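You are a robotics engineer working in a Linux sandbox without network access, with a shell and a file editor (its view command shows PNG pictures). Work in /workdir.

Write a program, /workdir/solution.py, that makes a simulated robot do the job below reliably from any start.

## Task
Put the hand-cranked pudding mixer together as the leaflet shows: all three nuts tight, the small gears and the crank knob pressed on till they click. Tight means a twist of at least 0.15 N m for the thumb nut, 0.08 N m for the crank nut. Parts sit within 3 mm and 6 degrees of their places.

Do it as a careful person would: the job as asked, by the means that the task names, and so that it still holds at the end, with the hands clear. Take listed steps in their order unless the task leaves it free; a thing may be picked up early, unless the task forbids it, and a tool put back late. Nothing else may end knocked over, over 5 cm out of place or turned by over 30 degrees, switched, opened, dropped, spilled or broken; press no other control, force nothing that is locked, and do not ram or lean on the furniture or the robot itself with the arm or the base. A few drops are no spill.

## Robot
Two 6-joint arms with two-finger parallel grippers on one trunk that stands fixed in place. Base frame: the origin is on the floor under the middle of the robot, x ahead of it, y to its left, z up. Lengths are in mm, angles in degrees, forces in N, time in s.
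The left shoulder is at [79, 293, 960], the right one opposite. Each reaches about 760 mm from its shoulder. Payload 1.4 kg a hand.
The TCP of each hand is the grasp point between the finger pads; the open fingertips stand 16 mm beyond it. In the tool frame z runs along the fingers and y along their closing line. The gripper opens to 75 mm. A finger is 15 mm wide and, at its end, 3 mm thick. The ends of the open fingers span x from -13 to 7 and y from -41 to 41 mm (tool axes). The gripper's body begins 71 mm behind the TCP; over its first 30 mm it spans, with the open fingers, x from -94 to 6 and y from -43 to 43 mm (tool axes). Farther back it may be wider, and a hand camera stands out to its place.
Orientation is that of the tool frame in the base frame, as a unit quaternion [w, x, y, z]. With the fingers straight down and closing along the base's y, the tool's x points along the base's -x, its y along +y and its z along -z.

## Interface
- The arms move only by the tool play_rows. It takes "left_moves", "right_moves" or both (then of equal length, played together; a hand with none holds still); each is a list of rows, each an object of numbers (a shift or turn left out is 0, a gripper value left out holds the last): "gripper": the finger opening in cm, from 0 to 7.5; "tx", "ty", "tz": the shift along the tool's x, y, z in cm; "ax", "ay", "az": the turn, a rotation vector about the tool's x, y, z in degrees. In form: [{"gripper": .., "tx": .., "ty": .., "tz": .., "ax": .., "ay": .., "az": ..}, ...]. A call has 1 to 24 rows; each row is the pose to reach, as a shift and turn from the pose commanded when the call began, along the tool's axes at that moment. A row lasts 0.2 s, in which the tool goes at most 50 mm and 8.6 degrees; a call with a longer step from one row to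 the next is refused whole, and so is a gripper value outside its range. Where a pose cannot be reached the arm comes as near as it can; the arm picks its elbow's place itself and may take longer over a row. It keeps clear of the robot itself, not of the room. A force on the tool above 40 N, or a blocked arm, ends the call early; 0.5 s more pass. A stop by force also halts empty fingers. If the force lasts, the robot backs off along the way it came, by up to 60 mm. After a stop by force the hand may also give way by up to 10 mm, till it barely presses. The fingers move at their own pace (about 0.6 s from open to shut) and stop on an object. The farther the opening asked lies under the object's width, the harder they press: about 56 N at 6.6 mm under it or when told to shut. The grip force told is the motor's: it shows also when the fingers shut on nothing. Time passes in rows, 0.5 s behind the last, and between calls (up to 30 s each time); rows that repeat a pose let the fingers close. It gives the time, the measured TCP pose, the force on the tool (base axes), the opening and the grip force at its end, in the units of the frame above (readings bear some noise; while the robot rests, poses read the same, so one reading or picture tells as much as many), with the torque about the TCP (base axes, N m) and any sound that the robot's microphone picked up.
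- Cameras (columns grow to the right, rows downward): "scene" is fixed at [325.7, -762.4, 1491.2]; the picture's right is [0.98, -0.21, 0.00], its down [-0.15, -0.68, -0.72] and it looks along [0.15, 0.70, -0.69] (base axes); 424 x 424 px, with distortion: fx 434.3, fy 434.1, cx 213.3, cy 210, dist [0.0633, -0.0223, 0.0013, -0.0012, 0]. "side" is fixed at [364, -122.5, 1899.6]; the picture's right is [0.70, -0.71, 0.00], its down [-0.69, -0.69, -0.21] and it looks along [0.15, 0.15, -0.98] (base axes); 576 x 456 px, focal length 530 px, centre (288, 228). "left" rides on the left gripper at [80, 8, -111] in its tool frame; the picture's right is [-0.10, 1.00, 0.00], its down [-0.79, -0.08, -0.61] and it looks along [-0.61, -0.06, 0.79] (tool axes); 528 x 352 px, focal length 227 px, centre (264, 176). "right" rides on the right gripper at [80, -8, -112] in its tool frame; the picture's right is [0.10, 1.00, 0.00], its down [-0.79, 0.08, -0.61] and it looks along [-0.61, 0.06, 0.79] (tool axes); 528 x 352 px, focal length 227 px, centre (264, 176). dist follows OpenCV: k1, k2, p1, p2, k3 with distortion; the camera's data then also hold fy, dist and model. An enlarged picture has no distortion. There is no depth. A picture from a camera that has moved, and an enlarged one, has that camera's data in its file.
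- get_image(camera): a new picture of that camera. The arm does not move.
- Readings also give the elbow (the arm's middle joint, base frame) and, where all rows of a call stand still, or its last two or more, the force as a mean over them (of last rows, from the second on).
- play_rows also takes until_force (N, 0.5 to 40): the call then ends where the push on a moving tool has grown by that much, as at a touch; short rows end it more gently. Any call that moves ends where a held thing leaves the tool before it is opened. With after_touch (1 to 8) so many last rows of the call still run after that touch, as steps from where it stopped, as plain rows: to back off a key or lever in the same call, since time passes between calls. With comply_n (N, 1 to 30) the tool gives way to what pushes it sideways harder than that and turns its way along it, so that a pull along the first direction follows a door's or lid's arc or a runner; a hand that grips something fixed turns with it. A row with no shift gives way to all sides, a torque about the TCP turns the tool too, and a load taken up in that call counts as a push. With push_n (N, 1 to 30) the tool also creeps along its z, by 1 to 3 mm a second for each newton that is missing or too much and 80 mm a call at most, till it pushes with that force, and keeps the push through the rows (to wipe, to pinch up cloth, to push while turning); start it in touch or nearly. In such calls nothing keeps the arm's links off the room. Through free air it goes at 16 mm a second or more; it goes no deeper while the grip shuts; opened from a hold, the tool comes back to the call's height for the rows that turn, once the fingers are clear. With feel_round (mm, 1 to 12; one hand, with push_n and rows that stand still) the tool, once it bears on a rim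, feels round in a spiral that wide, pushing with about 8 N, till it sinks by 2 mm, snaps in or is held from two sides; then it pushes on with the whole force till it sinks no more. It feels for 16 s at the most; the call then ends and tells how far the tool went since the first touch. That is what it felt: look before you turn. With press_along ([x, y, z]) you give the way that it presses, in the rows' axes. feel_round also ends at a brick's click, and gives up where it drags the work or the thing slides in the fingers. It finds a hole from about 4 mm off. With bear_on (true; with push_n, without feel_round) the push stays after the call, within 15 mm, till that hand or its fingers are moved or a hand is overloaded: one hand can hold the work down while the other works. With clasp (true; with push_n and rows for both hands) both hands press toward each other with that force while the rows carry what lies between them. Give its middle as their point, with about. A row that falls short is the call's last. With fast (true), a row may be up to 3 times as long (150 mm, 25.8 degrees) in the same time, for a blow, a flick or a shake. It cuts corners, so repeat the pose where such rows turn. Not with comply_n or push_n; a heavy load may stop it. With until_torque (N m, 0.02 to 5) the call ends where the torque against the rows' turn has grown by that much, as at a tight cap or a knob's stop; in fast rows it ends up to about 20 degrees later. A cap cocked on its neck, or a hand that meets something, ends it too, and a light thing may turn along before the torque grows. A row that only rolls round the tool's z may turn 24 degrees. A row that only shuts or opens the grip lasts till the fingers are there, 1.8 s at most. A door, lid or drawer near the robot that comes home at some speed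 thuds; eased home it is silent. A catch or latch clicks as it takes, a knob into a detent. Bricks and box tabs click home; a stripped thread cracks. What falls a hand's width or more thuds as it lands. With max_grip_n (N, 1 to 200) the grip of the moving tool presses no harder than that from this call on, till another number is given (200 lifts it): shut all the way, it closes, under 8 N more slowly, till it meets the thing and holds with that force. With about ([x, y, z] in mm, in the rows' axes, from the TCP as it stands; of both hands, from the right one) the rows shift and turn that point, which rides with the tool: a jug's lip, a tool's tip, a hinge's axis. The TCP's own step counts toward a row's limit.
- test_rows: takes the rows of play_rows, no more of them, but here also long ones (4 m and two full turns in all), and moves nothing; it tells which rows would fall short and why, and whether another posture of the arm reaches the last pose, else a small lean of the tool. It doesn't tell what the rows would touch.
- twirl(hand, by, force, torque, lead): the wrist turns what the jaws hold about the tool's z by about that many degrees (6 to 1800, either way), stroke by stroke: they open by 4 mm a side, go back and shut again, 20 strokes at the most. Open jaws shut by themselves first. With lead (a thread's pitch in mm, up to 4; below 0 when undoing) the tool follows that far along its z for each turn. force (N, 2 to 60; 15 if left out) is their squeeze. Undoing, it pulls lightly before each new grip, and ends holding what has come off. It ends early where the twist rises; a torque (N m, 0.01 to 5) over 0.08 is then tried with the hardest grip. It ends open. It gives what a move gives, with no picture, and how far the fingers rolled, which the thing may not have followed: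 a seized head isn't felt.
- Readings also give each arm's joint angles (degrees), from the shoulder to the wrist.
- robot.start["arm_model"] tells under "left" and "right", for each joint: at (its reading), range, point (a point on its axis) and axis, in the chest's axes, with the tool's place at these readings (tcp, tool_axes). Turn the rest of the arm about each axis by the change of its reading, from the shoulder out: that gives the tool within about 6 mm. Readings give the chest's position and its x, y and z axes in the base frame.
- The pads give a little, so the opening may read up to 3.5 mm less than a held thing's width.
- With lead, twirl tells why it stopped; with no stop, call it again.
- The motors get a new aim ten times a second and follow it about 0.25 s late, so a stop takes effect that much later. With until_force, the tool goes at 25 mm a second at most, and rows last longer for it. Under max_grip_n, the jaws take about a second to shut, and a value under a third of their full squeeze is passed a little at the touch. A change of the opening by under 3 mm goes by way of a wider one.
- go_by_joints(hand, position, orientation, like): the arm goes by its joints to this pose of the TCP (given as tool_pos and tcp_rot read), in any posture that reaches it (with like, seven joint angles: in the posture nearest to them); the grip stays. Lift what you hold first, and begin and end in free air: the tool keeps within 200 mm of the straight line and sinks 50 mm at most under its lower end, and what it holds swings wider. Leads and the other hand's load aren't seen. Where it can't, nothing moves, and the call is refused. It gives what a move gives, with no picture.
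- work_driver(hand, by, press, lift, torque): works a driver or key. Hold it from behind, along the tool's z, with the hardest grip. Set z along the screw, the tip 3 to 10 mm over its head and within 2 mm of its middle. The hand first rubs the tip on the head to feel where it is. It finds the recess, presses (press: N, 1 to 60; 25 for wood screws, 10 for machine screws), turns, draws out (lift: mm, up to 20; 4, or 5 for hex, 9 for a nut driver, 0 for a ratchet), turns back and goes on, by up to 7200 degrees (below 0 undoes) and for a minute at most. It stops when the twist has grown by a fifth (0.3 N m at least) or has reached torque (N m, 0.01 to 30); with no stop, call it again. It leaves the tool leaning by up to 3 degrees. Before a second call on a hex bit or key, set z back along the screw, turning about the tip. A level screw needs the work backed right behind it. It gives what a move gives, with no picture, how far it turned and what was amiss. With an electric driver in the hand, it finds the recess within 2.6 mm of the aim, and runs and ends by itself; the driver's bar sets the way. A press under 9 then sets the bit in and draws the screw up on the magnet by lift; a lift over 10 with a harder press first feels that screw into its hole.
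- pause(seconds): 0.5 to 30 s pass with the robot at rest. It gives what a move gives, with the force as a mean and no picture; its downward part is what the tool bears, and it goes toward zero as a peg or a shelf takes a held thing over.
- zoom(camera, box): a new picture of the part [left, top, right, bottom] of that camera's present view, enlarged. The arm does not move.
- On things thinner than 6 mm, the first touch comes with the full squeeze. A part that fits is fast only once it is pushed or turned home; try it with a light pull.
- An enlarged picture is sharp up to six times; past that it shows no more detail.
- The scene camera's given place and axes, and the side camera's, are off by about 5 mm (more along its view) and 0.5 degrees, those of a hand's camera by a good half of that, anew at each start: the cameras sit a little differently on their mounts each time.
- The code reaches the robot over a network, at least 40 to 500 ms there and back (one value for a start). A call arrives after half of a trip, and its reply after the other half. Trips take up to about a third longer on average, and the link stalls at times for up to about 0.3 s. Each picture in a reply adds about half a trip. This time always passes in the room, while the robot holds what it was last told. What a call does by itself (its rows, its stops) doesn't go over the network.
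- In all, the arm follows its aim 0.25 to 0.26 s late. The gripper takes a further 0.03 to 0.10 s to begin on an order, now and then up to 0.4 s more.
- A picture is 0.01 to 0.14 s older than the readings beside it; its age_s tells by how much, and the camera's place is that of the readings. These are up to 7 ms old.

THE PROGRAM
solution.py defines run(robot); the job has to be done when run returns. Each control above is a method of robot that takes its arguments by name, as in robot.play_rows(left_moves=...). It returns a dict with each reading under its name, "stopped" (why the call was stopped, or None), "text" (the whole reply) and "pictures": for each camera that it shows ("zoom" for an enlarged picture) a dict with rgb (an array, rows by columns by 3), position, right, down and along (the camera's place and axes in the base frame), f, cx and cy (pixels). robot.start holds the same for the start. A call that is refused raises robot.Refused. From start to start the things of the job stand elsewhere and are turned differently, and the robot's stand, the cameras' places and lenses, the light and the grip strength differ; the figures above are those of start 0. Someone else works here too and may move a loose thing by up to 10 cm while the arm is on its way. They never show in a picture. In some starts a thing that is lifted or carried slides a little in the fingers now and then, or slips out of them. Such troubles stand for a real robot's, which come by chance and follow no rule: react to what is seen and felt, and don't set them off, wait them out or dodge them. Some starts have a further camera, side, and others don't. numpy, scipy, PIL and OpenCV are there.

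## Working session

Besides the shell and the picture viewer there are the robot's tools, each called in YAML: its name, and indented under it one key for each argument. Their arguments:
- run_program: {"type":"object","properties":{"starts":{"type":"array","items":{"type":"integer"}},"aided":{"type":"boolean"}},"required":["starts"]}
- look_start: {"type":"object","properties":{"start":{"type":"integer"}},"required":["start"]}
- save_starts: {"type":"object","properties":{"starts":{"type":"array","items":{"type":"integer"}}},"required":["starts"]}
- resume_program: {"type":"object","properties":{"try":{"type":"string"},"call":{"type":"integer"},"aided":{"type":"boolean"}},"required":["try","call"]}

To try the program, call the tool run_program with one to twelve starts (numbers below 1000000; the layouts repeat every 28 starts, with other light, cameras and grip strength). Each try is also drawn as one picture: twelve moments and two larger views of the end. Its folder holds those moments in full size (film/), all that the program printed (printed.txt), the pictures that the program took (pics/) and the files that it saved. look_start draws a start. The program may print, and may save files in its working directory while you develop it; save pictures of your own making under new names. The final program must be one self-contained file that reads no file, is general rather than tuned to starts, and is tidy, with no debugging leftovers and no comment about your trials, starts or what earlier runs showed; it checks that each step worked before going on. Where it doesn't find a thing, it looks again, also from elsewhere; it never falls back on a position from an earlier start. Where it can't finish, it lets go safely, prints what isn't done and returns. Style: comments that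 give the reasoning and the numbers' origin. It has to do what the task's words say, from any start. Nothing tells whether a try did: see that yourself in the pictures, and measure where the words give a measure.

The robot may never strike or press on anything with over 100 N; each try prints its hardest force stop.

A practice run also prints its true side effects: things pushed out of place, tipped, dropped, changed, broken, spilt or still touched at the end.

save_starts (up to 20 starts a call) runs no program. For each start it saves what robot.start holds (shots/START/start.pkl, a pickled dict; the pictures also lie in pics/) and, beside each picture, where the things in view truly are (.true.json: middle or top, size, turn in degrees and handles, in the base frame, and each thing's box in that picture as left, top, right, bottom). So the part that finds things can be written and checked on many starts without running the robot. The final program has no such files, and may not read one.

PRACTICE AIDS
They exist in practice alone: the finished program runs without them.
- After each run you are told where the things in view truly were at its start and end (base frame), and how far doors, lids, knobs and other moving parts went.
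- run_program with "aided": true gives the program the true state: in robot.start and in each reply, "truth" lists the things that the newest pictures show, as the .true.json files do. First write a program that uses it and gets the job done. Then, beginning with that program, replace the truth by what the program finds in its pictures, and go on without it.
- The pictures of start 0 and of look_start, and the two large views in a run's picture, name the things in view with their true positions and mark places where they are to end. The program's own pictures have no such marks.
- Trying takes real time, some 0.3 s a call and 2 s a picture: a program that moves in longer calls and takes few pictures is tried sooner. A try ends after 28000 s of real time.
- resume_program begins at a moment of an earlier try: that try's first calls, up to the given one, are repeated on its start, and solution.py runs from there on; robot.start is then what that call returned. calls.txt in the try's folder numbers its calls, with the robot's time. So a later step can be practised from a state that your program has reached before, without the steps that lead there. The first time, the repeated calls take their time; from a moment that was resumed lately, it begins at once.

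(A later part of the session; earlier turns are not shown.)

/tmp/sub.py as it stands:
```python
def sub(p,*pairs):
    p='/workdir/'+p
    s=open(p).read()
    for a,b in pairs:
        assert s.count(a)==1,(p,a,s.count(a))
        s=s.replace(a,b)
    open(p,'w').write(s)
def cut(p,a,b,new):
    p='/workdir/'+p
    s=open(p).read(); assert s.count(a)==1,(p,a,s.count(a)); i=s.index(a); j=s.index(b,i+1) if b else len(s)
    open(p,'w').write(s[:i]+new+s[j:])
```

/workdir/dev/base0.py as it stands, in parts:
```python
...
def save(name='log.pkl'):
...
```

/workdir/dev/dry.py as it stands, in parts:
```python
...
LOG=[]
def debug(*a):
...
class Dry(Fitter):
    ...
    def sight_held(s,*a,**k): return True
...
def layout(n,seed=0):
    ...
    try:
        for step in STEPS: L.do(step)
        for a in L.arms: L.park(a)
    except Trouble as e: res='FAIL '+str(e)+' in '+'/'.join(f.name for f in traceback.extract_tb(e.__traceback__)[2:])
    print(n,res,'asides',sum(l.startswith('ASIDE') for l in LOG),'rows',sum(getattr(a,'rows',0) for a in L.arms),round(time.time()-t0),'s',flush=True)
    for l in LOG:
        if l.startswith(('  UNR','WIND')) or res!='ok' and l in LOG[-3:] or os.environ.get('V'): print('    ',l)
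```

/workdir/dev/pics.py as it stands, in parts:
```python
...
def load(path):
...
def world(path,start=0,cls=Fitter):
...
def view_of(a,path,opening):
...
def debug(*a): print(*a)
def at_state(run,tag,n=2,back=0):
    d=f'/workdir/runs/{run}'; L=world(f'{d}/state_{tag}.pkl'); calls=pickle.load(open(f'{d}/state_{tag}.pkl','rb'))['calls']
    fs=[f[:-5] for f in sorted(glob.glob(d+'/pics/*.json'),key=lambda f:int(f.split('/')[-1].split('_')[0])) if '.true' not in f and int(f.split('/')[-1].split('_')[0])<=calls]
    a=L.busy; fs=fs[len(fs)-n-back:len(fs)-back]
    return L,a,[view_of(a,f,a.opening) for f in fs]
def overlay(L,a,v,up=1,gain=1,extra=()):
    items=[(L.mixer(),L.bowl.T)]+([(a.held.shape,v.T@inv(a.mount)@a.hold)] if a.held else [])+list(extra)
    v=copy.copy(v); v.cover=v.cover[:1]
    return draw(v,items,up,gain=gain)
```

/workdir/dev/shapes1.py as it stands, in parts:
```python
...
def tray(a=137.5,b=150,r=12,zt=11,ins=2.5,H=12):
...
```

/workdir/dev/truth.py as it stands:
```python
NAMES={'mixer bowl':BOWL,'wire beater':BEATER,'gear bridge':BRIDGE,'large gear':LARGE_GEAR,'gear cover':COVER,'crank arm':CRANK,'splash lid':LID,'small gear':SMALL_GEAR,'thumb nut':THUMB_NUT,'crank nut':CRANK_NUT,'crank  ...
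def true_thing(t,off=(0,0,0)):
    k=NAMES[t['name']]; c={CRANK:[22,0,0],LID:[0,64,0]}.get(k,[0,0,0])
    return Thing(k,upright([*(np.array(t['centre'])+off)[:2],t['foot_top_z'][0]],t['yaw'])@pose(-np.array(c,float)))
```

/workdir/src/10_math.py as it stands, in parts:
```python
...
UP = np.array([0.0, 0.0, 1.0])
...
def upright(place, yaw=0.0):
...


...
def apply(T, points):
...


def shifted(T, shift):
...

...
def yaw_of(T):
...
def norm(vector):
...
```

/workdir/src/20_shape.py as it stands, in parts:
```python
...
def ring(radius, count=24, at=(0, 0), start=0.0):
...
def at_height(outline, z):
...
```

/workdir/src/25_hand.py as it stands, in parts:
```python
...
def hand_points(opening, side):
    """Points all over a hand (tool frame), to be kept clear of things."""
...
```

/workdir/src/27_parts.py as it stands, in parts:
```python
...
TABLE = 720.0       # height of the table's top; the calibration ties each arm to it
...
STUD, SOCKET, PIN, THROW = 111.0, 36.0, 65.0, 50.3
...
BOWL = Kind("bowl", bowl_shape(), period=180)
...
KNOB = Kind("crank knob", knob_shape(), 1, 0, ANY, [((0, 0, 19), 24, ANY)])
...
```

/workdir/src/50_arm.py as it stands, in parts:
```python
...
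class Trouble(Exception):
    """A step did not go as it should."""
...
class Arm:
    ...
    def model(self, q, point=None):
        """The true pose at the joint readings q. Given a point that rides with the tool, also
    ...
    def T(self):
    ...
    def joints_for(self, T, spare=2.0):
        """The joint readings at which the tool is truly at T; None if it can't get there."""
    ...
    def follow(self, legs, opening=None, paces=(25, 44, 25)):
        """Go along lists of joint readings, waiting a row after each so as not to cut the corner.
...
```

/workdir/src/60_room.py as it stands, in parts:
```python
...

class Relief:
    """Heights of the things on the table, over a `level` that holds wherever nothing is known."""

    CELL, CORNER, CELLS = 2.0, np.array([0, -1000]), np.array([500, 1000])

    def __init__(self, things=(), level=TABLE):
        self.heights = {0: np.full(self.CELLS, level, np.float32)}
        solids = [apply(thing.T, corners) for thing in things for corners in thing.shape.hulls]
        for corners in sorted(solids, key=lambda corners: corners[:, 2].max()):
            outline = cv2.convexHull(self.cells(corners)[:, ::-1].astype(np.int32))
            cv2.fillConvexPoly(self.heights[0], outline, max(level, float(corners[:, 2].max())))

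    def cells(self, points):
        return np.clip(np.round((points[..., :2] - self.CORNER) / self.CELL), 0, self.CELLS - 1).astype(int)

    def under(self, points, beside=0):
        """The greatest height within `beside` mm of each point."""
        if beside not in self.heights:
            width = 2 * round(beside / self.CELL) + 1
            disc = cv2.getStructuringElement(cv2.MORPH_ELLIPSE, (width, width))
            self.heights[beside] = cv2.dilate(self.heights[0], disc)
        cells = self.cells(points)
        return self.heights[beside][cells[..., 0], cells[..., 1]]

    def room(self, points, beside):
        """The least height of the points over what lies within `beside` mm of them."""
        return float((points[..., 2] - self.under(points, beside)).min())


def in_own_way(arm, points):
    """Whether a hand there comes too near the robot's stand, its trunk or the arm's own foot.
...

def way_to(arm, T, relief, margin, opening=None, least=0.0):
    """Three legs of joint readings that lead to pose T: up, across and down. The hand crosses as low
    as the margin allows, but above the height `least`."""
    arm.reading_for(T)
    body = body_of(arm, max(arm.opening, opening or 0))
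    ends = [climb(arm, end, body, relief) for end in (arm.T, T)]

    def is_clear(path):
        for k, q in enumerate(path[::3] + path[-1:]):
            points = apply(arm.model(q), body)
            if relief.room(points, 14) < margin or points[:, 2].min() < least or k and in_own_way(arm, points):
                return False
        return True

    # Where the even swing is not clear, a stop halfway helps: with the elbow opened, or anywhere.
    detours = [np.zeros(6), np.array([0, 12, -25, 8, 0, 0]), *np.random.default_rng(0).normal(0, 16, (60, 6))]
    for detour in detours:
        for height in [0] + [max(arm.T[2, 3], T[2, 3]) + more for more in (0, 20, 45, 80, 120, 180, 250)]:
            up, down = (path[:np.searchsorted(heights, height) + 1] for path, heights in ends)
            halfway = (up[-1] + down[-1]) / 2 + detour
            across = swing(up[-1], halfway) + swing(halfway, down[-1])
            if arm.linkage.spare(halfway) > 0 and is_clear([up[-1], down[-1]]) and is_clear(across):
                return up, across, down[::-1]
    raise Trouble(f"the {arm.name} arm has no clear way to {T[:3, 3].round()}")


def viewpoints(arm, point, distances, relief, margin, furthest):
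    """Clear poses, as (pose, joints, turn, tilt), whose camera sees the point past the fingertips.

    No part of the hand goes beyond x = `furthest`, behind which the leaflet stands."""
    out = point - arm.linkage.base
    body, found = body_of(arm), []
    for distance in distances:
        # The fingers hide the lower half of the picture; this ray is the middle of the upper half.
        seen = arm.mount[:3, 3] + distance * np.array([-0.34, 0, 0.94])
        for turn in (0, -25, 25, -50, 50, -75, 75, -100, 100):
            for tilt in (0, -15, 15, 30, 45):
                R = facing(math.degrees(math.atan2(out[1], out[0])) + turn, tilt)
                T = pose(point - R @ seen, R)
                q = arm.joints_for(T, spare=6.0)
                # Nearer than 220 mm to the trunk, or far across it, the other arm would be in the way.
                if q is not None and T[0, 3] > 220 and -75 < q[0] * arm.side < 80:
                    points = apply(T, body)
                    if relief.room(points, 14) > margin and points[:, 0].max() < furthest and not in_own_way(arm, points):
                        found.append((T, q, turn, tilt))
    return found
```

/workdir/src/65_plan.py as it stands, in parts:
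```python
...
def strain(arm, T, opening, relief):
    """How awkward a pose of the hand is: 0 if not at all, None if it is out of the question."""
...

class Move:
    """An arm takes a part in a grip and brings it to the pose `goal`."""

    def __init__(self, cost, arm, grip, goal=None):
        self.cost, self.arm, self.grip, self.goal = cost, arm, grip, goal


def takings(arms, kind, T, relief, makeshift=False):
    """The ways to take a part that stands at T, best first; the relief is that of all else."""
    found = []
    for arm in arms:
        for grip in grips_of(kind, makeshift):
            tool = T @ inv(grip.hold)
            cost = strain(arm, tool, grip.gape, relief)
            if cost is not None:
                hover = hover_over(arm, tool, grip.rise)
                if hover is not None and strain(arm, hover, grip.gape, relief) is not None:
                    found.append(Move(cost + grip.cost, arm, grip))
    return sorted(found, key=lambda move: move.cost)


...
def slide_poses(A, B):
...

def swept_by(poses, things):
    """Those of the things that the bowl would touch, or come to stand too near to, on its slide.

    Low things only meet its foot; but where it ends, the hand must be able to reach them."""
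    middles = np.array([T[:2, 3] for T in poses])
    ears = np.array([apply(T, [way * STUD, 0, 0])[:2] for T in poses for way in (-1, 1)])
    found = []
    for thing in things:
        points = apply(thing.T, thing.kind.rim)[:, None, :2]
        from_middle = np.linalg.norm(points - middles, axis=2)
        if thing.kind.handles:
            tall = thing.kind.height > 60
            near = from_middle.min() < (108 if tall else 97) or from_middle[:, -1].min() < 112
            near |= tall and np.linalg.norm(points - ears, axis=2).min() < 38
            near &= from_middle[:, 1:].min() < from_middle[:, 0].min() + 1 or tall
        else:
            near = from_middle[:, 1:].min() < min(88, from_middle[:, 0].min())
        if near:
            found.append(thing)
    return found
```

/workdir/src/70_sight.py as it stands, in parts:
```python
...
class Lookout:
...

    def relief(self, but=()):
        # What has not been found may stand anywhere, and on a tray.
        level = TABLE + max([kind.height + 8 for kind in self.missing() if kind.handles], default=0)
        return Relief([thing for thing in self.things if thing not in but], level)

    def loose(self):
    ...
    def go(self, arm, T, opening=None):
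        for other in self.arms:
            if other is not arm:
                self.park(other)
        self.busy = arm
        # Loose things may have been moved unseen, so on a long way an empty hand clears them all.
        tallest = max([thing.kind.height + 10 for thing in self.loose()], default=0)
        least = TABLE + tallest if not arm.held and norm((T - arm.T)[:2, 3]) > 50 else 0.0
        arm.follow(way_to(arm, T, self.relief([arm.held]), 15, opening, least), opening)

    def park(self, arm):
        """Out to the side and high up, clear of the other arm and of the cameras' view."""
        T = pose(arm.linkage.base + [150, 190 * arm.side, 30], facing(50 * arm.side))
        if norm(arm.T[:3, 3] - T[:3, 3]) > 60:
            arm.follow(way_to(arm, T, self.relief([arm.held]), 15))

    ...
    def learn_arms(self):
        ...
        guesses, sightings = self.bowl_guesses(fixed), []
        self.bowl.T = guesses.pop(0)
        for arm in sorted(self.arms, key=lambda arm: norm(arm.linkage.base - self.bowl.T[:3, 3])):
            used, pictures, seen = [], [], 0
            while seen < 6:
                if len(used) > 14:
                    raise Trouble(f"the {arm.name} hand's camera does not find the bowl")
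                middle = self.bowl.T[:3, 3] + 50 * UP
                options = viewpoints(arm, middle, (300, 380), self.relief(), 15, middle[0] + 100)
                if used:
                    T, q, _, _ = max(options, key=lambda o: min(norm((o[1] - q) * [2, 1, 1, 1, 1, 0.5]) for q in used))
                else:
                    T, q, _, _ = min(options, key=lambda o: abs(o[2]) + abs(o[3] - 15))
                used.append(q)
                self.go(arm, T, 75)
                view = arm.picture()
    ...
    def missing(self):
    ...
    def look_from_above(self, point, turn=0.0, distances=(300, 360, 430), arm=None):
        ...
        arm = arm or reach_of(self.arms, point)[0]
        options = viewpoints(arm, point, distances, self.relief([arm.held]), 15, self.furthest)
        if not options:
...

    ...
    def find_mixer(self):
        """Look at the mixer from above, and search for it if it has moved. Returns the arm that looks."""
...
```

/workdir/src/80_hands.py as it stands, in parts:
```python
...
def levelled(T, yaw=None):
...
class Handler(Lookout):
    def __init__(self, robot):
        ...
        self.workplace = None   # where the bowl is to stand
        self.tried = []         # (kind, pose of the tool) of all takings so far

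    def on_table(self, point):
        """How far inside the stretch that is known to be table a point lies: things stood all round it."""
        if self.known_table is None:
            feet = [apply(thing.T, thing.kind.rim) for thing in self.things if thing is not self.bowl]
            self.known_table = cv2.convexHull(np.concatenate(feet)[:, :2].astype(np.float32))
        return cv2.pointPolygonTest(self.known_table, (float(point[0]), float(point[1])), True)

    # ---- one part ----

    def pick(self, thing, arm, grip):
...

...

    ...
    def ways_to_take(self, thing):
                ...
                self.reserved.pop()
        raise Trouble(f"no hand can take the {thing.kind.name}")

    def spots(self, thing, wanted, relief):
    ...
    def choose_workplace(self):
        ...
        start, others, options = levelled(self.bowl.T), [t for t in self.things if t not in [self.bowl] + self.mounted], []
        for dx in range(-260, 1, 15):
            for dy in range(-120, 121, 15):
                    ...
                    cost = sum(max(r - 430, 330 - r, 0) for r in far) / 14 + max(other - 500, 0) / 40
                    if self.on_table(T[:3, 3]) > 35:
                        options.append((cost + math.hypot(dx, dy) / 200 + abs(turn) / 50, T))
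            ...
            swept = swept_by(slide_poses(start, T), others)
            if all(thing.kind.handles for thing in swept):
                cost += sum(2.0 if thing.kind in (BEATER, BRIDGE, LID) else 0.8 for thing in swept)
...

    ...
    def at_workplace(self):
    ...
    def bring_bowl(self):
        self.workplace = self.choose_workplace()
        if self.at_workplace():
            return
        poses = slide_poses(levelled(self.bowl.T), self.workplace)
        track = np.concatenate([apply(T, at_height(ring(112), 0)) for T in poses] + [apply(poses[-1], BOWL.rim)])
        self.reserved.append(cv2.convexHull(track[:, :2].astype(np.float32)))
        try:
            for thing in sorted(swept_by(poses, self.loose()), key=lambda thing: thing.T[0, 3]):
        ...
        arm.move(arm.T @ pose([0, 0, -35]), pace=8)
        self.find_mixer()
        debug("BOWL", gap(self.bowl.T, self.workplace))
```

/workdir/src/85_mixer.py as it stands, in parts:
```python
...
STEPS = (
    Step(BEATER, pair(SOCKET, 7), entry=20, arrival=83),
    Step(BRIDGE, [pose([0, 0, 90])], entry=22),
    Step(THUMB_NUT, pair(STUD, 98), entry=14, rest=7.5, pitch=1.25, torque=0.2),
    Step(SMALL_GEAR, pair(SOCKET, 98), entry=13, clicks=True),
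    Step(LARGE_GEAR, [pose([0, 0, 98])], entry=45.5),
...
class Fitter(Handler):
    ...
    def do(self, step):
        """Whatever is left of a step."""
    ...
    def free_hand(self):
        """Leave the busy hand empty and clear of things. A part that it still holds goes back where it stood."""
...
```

View /tmp/a.png

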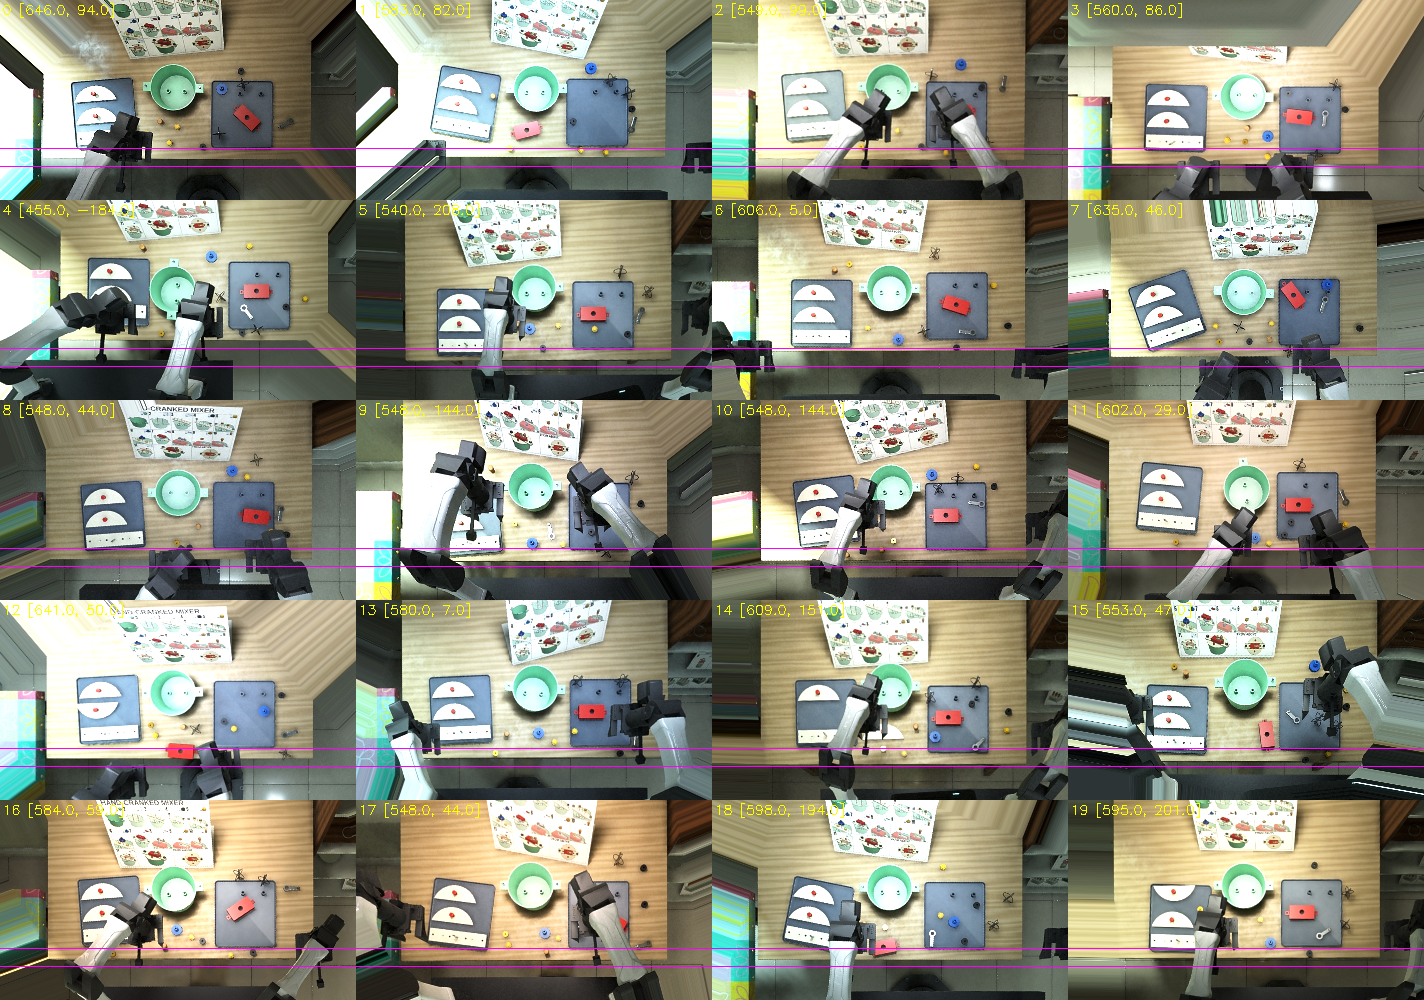

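```bash
cd /workdir && cat > /tmp/e.py <<'EOF'
exec(open('/tmp/sub.py').read())
sub('src/70_sight.py',('''    def relief(self, but=()):
        # What has not been found may stand anywhere, and on a tray.
        level = TABLE + max([kind.height + 8 for kind in self.missing() if kind.handles], default=0)
        return Relief([thing for thing in self.things if thing not in but], level)
''','''    def relief(self, but=(), level=TABLE):
        return Relief([thing for thing in self.things if thing not in but], level)

    def unknown_level(self):
        """What has not been found may stand anywhere, and on a tray: this is how high it reaches."""
        return TABLE + max([kind.height + 8 for kind in self.missing() if kind.handles], default=0)
'''),
('''        least = TABLE + tallest if not arm.held and norm((T - arm.T)[:2, 3]) > 50 else 0.0
        arm.follow(way_to(arm, T, self.relief([arm.held]), 15, opening, least), opening)
''','''        far = norm((T - arm.T)[:2, 3]) > 50
        least = max(TABLE + tallest * (far and not arm.held), self.unknown_level() + 12)
        arm.follow(way_to(arm, T, self.relief([arm.held]), least, opening), opening)
'''),
('''way_to(arm, T, self.relief([arm.held]), 15))''','''way_to(arm, T, self.relief([arm.held]), self.unknown_level() + 12))'''),
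('''(300, 380), self.relief(), 15, middle[0] + 100)''','''(300, 380), self.relief(level=self.unknown_level()), middle[0] + 100)'''),
('''distances, self.relief([arm.held]), 15, self.furthest)''','''distances, self.relief([arm.held], self.unknown_level()), self.furthest)'''))
sub('src/60_room.py',('''def way_to(arm, T, relief, margin, opening=None, least=0.0):
    """Three legs of joint readings that lead to pose T: up, across and down. The hand crosses as low
    as the margin allows, but above the height `least`."""
''','''def way_to(arm, T, relief, least, opening=None):
    """Three legs of joint readings that lead to pose T: up, across and down. The hand crosses as low
    as the margin allows, but above the height `least`."""
'''),
('''    def is_clear(path):
        for k, q in enumerate(path[::3] + path[-1:]):
            points = apply(arm.model(q), body)
            if relief.room(points, 14) < margin or points[:, 2].min() < least or k and in_own_way(arm, points):
                return False
        return True
''','''    def is_clear(path):
        # On a short way the arm has no time to stray.
        margin = MARGIN if np.abs(path[0] - path[-1]).max() > 3 else 4
        for k, q in enumerate(path[::3] + path[-1:]):
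            points = apply(arm.model(q), body)
            if relief.room(points, margin) < margin or points[:, 2].min() < least or k and in_own_way(arm, points):
                return False
        return True
'''),
('def viewpoints(arm, point, distances, relief, margin, furthest):','def viewpoints(arm, point, distances, relief, furthest):'),
('relief.room(points, 14) > margin and points','relief.room(points, MARGIN) > MARGIN and points'),
('''class Relief:''','''MARGIN = 14     # a moving hand keeps this far from things: it sags and cuts corners by up to 10 mm


class Relief:'''))
sub('src/65_plan.py',('''                if hover is not None and strain(arm, hover, grip.gape, relief) is not None:
                    found.append(Move(cost + grip.cost, arm, grip))
''','''                if hover is not None and strain(arm, hover, grip.gape, relief) is not None:
                    found.append(Move(cost + grip.cost + 5 * is_trapped(arm, tool, grip, relief), arm, grip))
'''),
('''class Move:''','''def is_trapped(arm, T, grip, relief):
    """Whether the hand at pose T can't rise straight up far enough to be clear of the things round it."""
    points = apply(T, np.r_[hand_points(round(grip.width), arm.side), apply(grip.hold, grip.kind.rim)])
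    return arm.joints_for(shifted(T, max(MARGIN - relief.room(points, 30), 0) * UP)) is None


class Move:'''))
cut('src/65_plan.py','def swept_by(',None,'''def footprint(T):
    """Outline of the room that the mixer needs at pose T, for a hand to get at what stands next to it."""
    points = np.concatenate([ring(118)] + [ring(48, at=(way * STUD, 0)) for way in (-1, 1)])
    return apply(T, at_height(points, 0))[:, :2]


def swept_by(poses, things):
    """Those of the things that the bowl would touch, or come to stand too near to, on its slide.
    Low things only meet its foot, and not if it moves away from them."""
    middles = np.array([T[:2, 3] for T in poses])
    ears = np.array([apply(T, [way * STUD, 0, 0])[:2] for T in poses for way in (-1, 1)])
    found = []
    for thing in things:
        points = apply(thing.T, thing.kind.rim)[:, None, :2]
        from_middle, from_ears = (np.linalg.norm(points - these, axis=2).min(0) for these in (middles, ears))
        near = from_middle[1:].min() < min(97 if thing.kind.handles else 88, from_middle[0])
        if thing.kind.handles:
            near |= from_middle[-1] < 112 or from_ears[-2:].min() < 42
            near |= thing.kind.height > 60 and (from_middle.min() < 108 or from_ears.min() < 38)
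        if near:
            found.append(thing)
    return found


''')
cut('src/80_hands.py','    def on_table(','    # ---- one part','''    def on_table(self, point):
        """How far inside the stretch that is known to be table a point lies. The robot stands square
        to the table, so that is the box round all that stood on it."""
        if self.known_table is None:
            feet = np.concatenate([apply(thing.T, thing.kind.rim) for thing in self.things if thing is not self.bowl])
            self.known_table = np.array([feet.min(0), feet.max(0)])[:, :2]
        return min(*(point[:2] - self.known_table[0]), *(self.known_table[1] - point[:2]))

''')
sub('src/80_hands.py',('''        self.tried = [] ''','''        self.hemmed_in = []     # parts that no hand can take until the bowl has made way
        self.tried = [] '''),
('''        raise Trouble(f"no hand can take the {thing.kind.name}")
''','''        self.hemmed_in.append(thing)
        self.workplace = None
        raise Trouble(f"no hand can take the {thing.kind.name}")
'''),
('for dx in range(-260, 1, 15):','for dx in range(-255, 91, 15):'),
('if self.on_table(T[:3, 3]) > 35:','if self.on_table(T[:3, 3]) > 50 and T[0, 3] < self.middle[0] + 10:'),
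('if all(thing.kind.handles for thing in swept):','if all(thing.kind.handles and thing not in self.hemmed_in for thing in swept):'),
('''        if self.at_workplace():
            return
        poses = slide_poses(levelled(self.bowl.T), self.workplace)
        track = np.concatenate([apply(T, at_height(ring(112), 0)) for T in poses] + [apply(poses[-1], BOWL.rim)])
        self.reserved.append(cv2.convexHull(track[:, :2].astype(np.float32)))
''','''        if self.at_workplace() and not self.hemmed_in:
            return
        poses = slide_poses(levelled(self.bowl.T), self.workplace)
        track = np.concatenate([ring(112, at=T[:2, 3]) for T in poses] + [footprint(poses[-1])])
        self.reserved.append(cv2.convexHull(track.astype(np.float32)))
'''),
('''        self.find_mixer()
        debug("BOWL"''','''        self.hemmed_in = []
        self.find_mixer()
        debug("BOWL"'''))
sub('dev/dry.py',('''        for step in STEPS: L.do(step)
        for a in L.arms: L.park(a)''','''        for step in STEPS:
            for k in range(3):
                try: L.do(step); break
                except Trouble as e:
                    LOG.append('TROUBLE '+str(e)+' in '+'/'.join(f.name for f in traceback.extract_tb(e.__traceback__)[2:]))
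                    if k==2: raise
                    L.free_hand(); L.find_mixer()
                    if L.workplace is not None and not L.at_workplace(): L.workplace=None
        for a in L.arms: L.park(a)'''),("l.startswith(('  UNR','WIND'))","l.startswith(('  UNR','WIND','TROUBLE'))"))
EOF
python3 /tmp/e.py
cat > dev/dry2.sh <<'EOF'
#!/bin/bash
cd /workdir
OMP_NUM_THREADS=1 timeout 560 python3 dev/dry.py 0 9 $1 > /tmp/d0.txt 2>&1 &
OMP_NUM_THREADS=1 timeout 560 python3 dev/dry.py 10 19 $1 > /tmp/d1.txt 2>&1; wait; cat /tmp/d0.txt /tmp/d1.txt | awk '/^[0-9]+ ok/{printf "%s:%s ", $1,$4; next}{print "\n" $0}' | grep -v '^$' | cut -c1-200
EOF
chmod +x dev/dry2.sh; dev/dry2.sh 0
```

```text
0:5 1:1 2:2 3:3 
4 FAIL no hand can take the crank nut in mount/fetch/set_aside/ways_to_take asides 0 rows 1344 21 s
     TROUBLE no hand can take the crank nut in mount/fetch/set_aside/ways_to_take
     TROUBLE no hand can take the crank nut in mount/fetch/set_aside/ways_to_take
     WORKPLACE 1.6 [ 395. -154.  722.] [ 395. -154.  722.] -48 []
     TROUBLE no hand can take the crank nut in mount/fetch/set_aside/ways_to_take
5:2 6:2 7:5 8:2 9:3 10:2 11:3 12:5 13:2 14:6 15:2 16:4 17:2 18:4 19:2 
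```

```bash
cd /workdir && cat > /tmp/e.py <<'EOF'
exec(open('/tmp/sub.py').read())
sub('src/80_hands.py',('''if self.on_table(T[:3, 3]) > 50 and T[0, 3] < self.middle[0] + 10:''','''makes_way = all(norm((thing.T - T)[:2, 3]) > norm((thing.T - start)[:2, 3]) + 40 for thing in self.hemmed_in)
                    if makes_way and self.on_table(T[:3, 3]) > 50 and T[0, 3] < self.middle[0] + 10:'''))
EOF
python3 /tmp/e.py; V=1 OMP_NUM_THREADS=1 python3 dev/dry.py 4 4 | cut -c1-150 | tail -12; dev/dry2.sh 1; dev/dry2.sh 2
```

```text
     FETCH small gear [ 432. -750.  720.] right 30 2.7
     FETCH small gear [ 666. -502.  720.] right 38 3.7
     FETCH large gear [ 619. -334.  720.] right 20 1.9
     FETCH cover [ 463. -533.  724.] right 0 0.6
     FETCH crank arm [ 389. -479.  724.] right 0 0.7
     TROUBLE no hand can take the crank nut in mount/fetch/set_aside/ways_to_take
     WORKPLACE 3.7 [ 410. -169.  721.] [ 440. -199.  721.] -63 []
     FETCH crank nut [ 278. -112.  720.] right 0 0.2
     FETCH crank knob [654. -35. 720.] right 45 3.9
     FETCH splash lid [391. 113. 724.] right 20 3.2
     ASIDE splash lid [489. 111. 724.] right 38 0 5.1 [ 393. -325.  720.] 149
     FETCH splash lid [ 393. -325.  720.] right 0 1.6
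0:6 1:1 2:3 3:4 
4 FAIL there is no place within reach for the bowl in bring_bowl/choose_workplace asides 1 rows 998 14 s
     TROUBLE no hand can take the cover in mount/fetch/set_aside/ways_to_take
     WORKPLACE 3.7 [ 410. -169.  721.] [ 335. -154.  721.] -63 ['crank nut']
     TROUBLE no hand can take the crank nut in bring_bowl/set_aside/ways_to_take
     TROUBLE there is no place within reach for the bowl in bring_bowl/choose_workplace
5:3 6:2 7:5 
     WIND left 10 220
8:2 9:1 10:1 11:3 12:4 
     WIND left 10 220
13:2 
       UNREACHABLE aim [436. -41. 882.] align/approach None
       UNREACHABLE aim [436. -41. 882.] align/approach None
       UNREACHABLE aim [436. -41. 882.] align/approach None
14:4 15:3 16:3 17:1 18:2 19:3 
0 FAIL there is no place within reach for the bowl in bring_bowl/choose_workplace asides 5 rows 1087 14 s
     TROUBLE no hand can take the thumb nut in mount/fetch/set_aside/ways_to_take
     ASIDE crank nut [389. 191. 720.] left 45 0 4.5 [460. 320. 724.] 6
     TROUBLE no hand can take the thumb nut in mount/fetch/set_aside/ways_to_take
     TROUBLE there is no place within reach for the bowl in bring_bowl/choose_workplace
1:1 2:2 3:2 4:1 
     TROUBLE no hand can take the crank nut in mount/fetch/set_aside/ways_to_take
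5:3 6:2 7:4 8:2 9:2 10:1 11:3 12:5 13:2 14:5 15:1 16:3 17:3 18:2 19:2 
```

```bash
cd /workdir && cat > /tmp/w2.py <<'EOF'
__name__='x'
exec(open('/workdir/dev/dry.py').read())
def plot(L,pts=()):
    r=L.relief(); h=r.heights[0][60:400,200:800]
    im=cv2.applyColorMap(np.clip((h-715)*1.6,0,255).astype(np.uint8),cv2.COLORMAP_TURBO)[:,:,::-1].copy()
    for P in list(pts)+[np.array([[*(a.linkage.base[:2]+[45,0]),0]])+at_height(ring(5),0) for a in L.arms]:
        for c in r.cells(np.asarray(P)): 
            if 60<=c[0]<400 and 200<=c[1]<800: im[c[0]-60,c[1]-200]=255
    if L.known_table is not None: c=(r.cells(L.known_table)-[60,200])[:,::-1]; cv2.rectangle(im,tuple(map(int,c[0])),tuple(map(int,c[1])),(255,255,255))
    return im[::-1,::-1]
ims=[]
for n,seed in eval(sys.argv[1]):
    L=layout(n,seed); ims.append(plot(L))
    try:
        for step in STEPS: L.do(step)
    except Trouble as e:
        a=L.busy; print(n,e,'bowl',L.bowl.T[:3,3].round(),round(yaw_of(L.bowl.T)),[(t.kind.name,t.T[:3,3].round().tolist()) for t in L.loose() if t.kind.name in str(e)])
    ims.append(plot(L))
Image.fromarray(np.vstack([np.hstack(ims[i:i+2]) for i in range(0,len(ims),2)])).save('/tmp/a.png')
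EOF
OMP_NUM_THREADS=1 timeout 300 python3 /tmp/w2.py "[(4,1),(0,2)]"
```

```text
4 no hand can take the cover bowl [ 410. -169.  721.] -48 [('cover', [543.0, -598.0, 720.0])]
0 no hand can take the thumb nut bowl [421.  64. 721.] -107 [('thumb nut', [778.0, -264.0, 720.0])]
```

View /tmp/a.png

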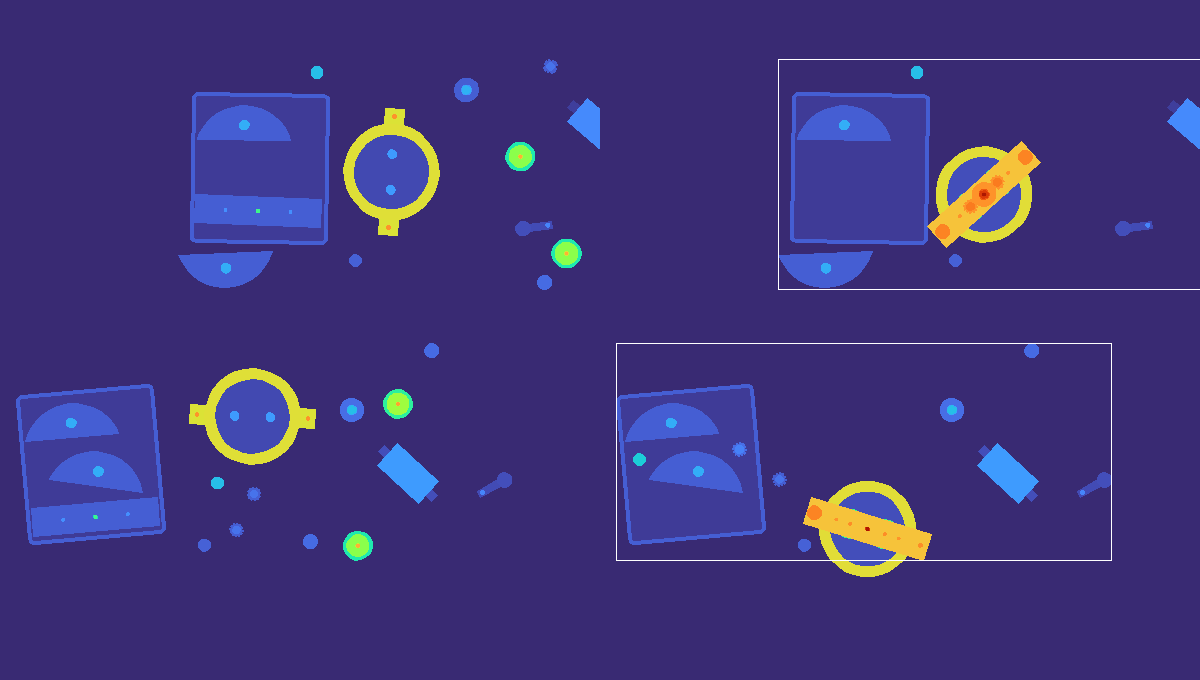

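```bash
cd /workdir && cat > /tmp/c1.py <<'EOF'
exec(open('/workdir/dev/pics.py').read())
ims=[]
for run,tag in (('034_start11','trouble4'),('034_start11','trouble7'),('034_start8','trouble20'),('034_start8','trouble8')):
    L,a,vs=at_state(run,tag,2,0)
    print([v.f for v in vs])
    v=vs[-1]
    ex=[] if a.held else [(KNOB.shape,upright(L.last_seen))]
    ims.append(np.hstack([vs[0].rgb,v.rgb,overlay(L,a,v,extra=ex)]))
    if a.held: L.sight_held(a,v)
Image.fromarray(np.vstack(ims)).save('/tmp/a.png')
EOF
OMP_NUM_THREADS=1 timeout 300 python3 /tmp/c1.py; for s in 8 11; do awk '/FETCH splash/{f=1} f' runs/034_start$s/debug.txt | grep -E "^held" | awk '{printf "%s ",$2}'; echo; done;  awk '/FETCH small gear \[379/{f=1} /ASIDE/{f=0} f' runs/034_start11/debug.txt | grep -E "^held" | awk '{printf "%s ",$2}'; grep "look crank knob" runs/034_start*/debug.txt | awk '{printf "%s ",$4}'
```

```text
[227.3, 1355.9]
held 0.66 [-6.11  0.9  -4.76  1.49  7.11 -4.37] 21.7
[227.3, 1355.9]
held 0.41 [-0.84 -1.31 -2.41 -0.64  8.63 -3.44] 18.2
[258.1, 286.7]
held 0.13 [-8.13 -0.36 -0.72  1.12 12.37 -0.54] 18.2
[227.3, 1355.9]
0.74 0.72 0.73 0.74 0.83 0.75 0.86 0.86 0.79 0.59 0.56 0.48 0.48 0.87 0.82 0.73 0.66 0.54 0.43 0.39 
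0.75 0.62 0.36 0.76 0.55 0.33 0.82 0.81 0.75 0.62 0.34 0.81 0.62 0.36 0.69 0.67 0.48 0.5 0.39 0.76 0.62 0.35 
0.64 0.59 0.55 0.36 0.6 0.59 0.58 0.38 0.63 0.56 0.57 0.38 0.67 0.67 0.76 0.78 0.83 0.68 0.67 0.77 0.0 0.0 0.67 0.59 0.66 0.0 0.66 0.6 
```

View /tmp/a.png

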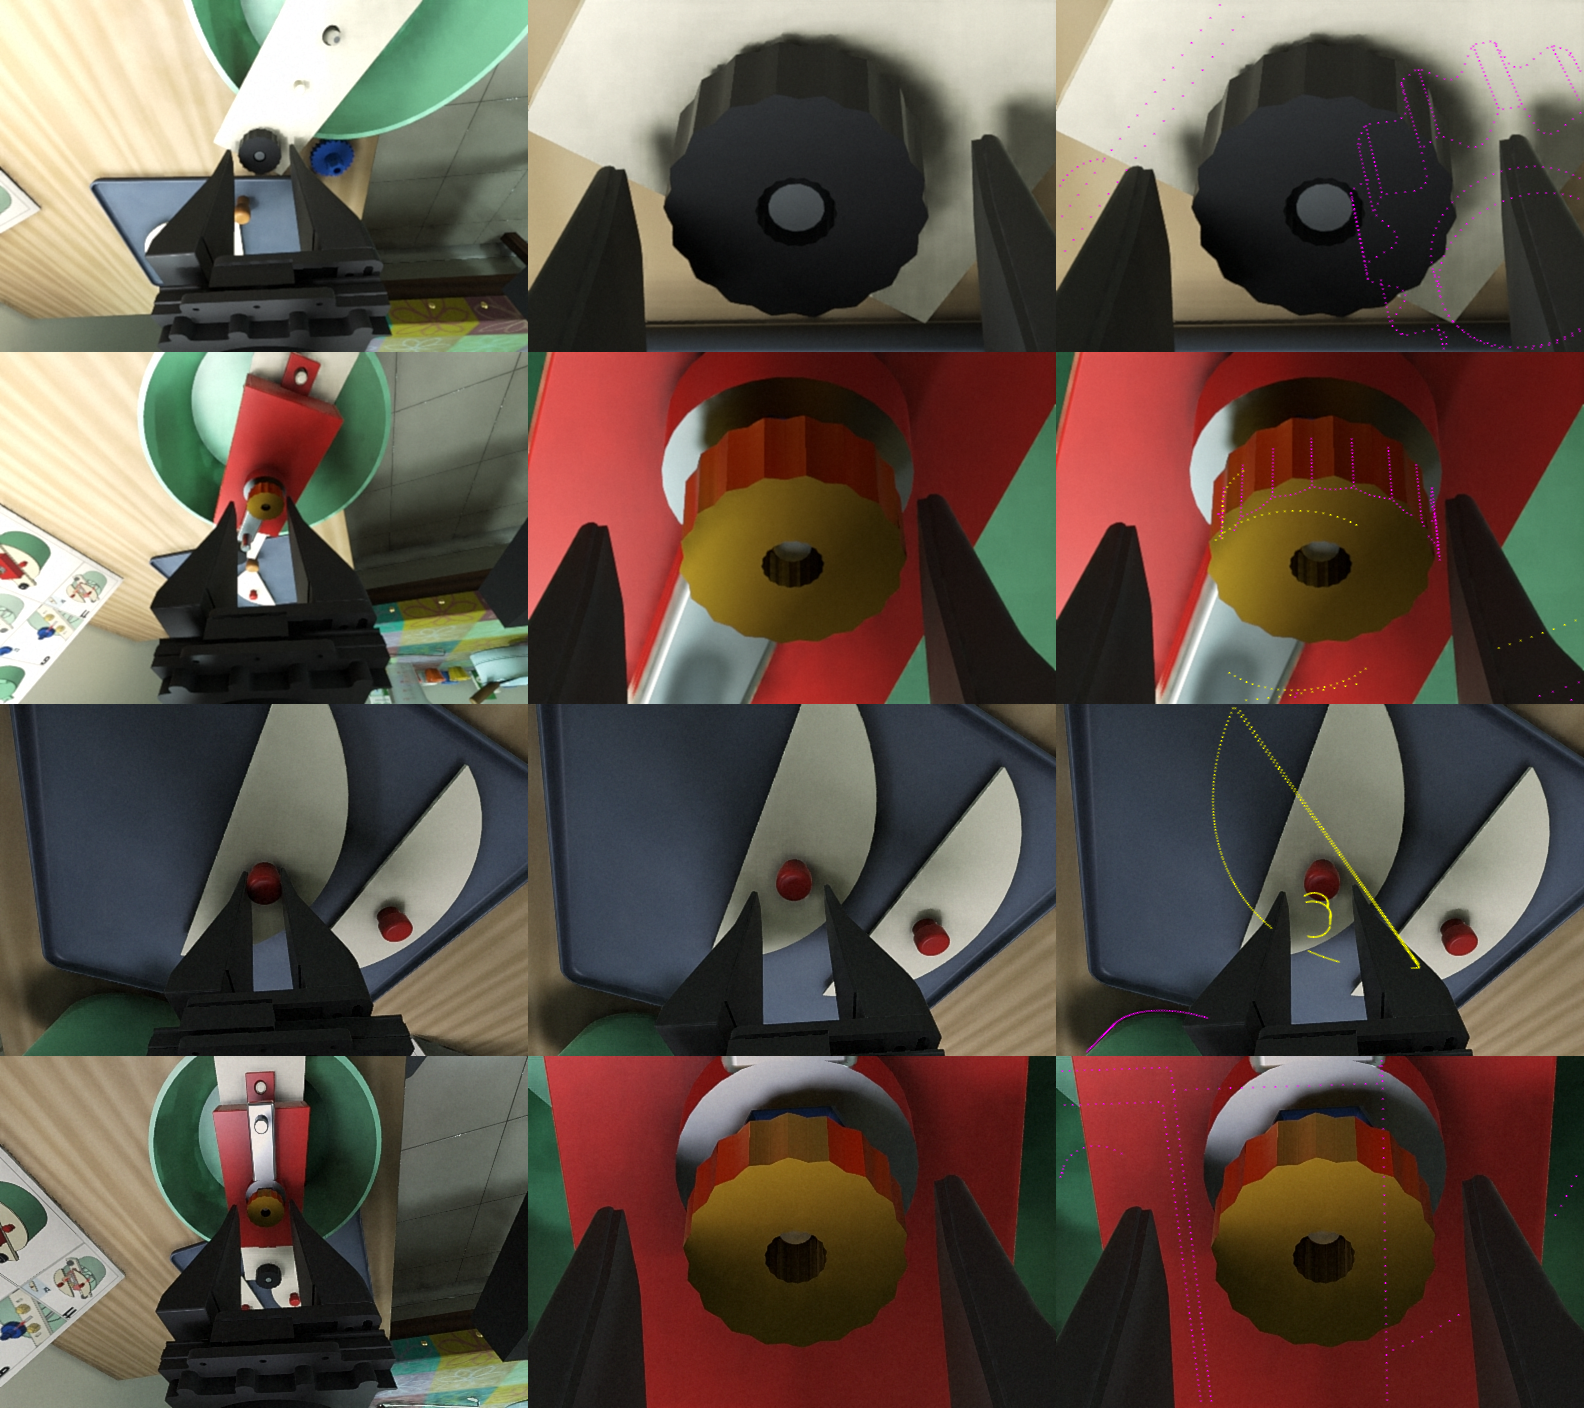

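```bash
cd /workdir && tail -2 runs/034_start11/calls.txt; grep -cE "get_image|zoom" runs/034_start11/calls.txt; ls runs/034_start11/pics/*.png | wc -l; ls runs/034_start11/pics | sort -n | sed -n '1,24p' | tr '\n' ' '; head -12 runs/034_start11/calls.txt | tr '\n' ';'; ls runs/034_start11/pics | sed 's/^[0-9]*_//' | sort | uniq -c
```

```text
1786 2538.2 s play_rows
1787 2538.2 s get_image
640
644
000_left.json 000_left.png 000_right.json 000_right.png 000_scene.json 000_scene.png 000_side.json 000_side.png 004_scene.json 004_scene.png 005_side.json 005_side.png 007_left.json 007_left.png 008_zoom.json 008_zoom.png 012_left.json 012_left.png 013_zoom.json 013_zoom.png 018_left.json 018_left.png 019_zoom.json 019_zoom.png 1 3.6 s play_rows;2 6.7 s play_rows;3 6.8 s get_image;4 6.9 s get_image;5 11.4 s play_rows;6 11.5 s get_image;7 12.3 s zoom;8 13.5 s pause;9 16.4 s play_rows;10 16.4 s get_image;11 17.0 s zoom;12 18.1 s pause;     96 left.json
     96 left.png
    148 right.json
    148 right.png
      3 scene.json
      3 scene.png
      2 side.json
      2 side.png
    395 zoom.json
    395 zoom.png
```

```bash
cd /workdir && cat > /tmp/e.py <<'EOF'
exec(open('/tmp/sub.py').read())
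cut('dev/pics.py','def at_state(','def overlay(','''def pics_upto(d,calls):
    fs=[f[:-5] for f in sorted(glob.glob(d+'/pics/*.json'),key=lambda f:int(f.split('/')[-1].split('_')[0])) if '.true' not in f and '/000_' not in f]
    ns=[int(l.split()[0]) for l in open(d+'/calls.txt') if l.split() and l.split()[-1] in('get_image','zoom')]
    ns=ns[len(ns)-len(fs):]
    return [f for f,k in zip(fs,ns) if k<=calls]
def at_state(run,tag,n=2,back=0):
    d=f'/workdir/runs/{run}'; L=world(f'{d}/state_{tag}.pkl'); fs=pics_upto(d,pickle.load(open(f'{d}/state_{tag}.pkl','rb'))['calls'])
    a=L.busy; fs=fs[len(fs)-n-back:len(fs)-back]
    return L,a,[view_of(a,f,a.opening) for f in fs]
''')
EOF
python3 /tmp/e.py; OMP_NUM_THREADS=1 timeout 300 python3 /tmp/c1.py
```

```text
[227.3, 1126.7]
held 0.36 [-0.14 -0.07  0.22  0.71  0.17  0.5 ] 21.7
[227.3, 342.8]
held 0.36 [-0.17 -0.17 -0.34 -0.1   0.36 -0.21] 18.2
[227.3, 330.6]
held 0.39 [-2.29  0.4  -2.36 -3.05  2.27  0.7 ] 18.2
[392.1, 1061.9]
```

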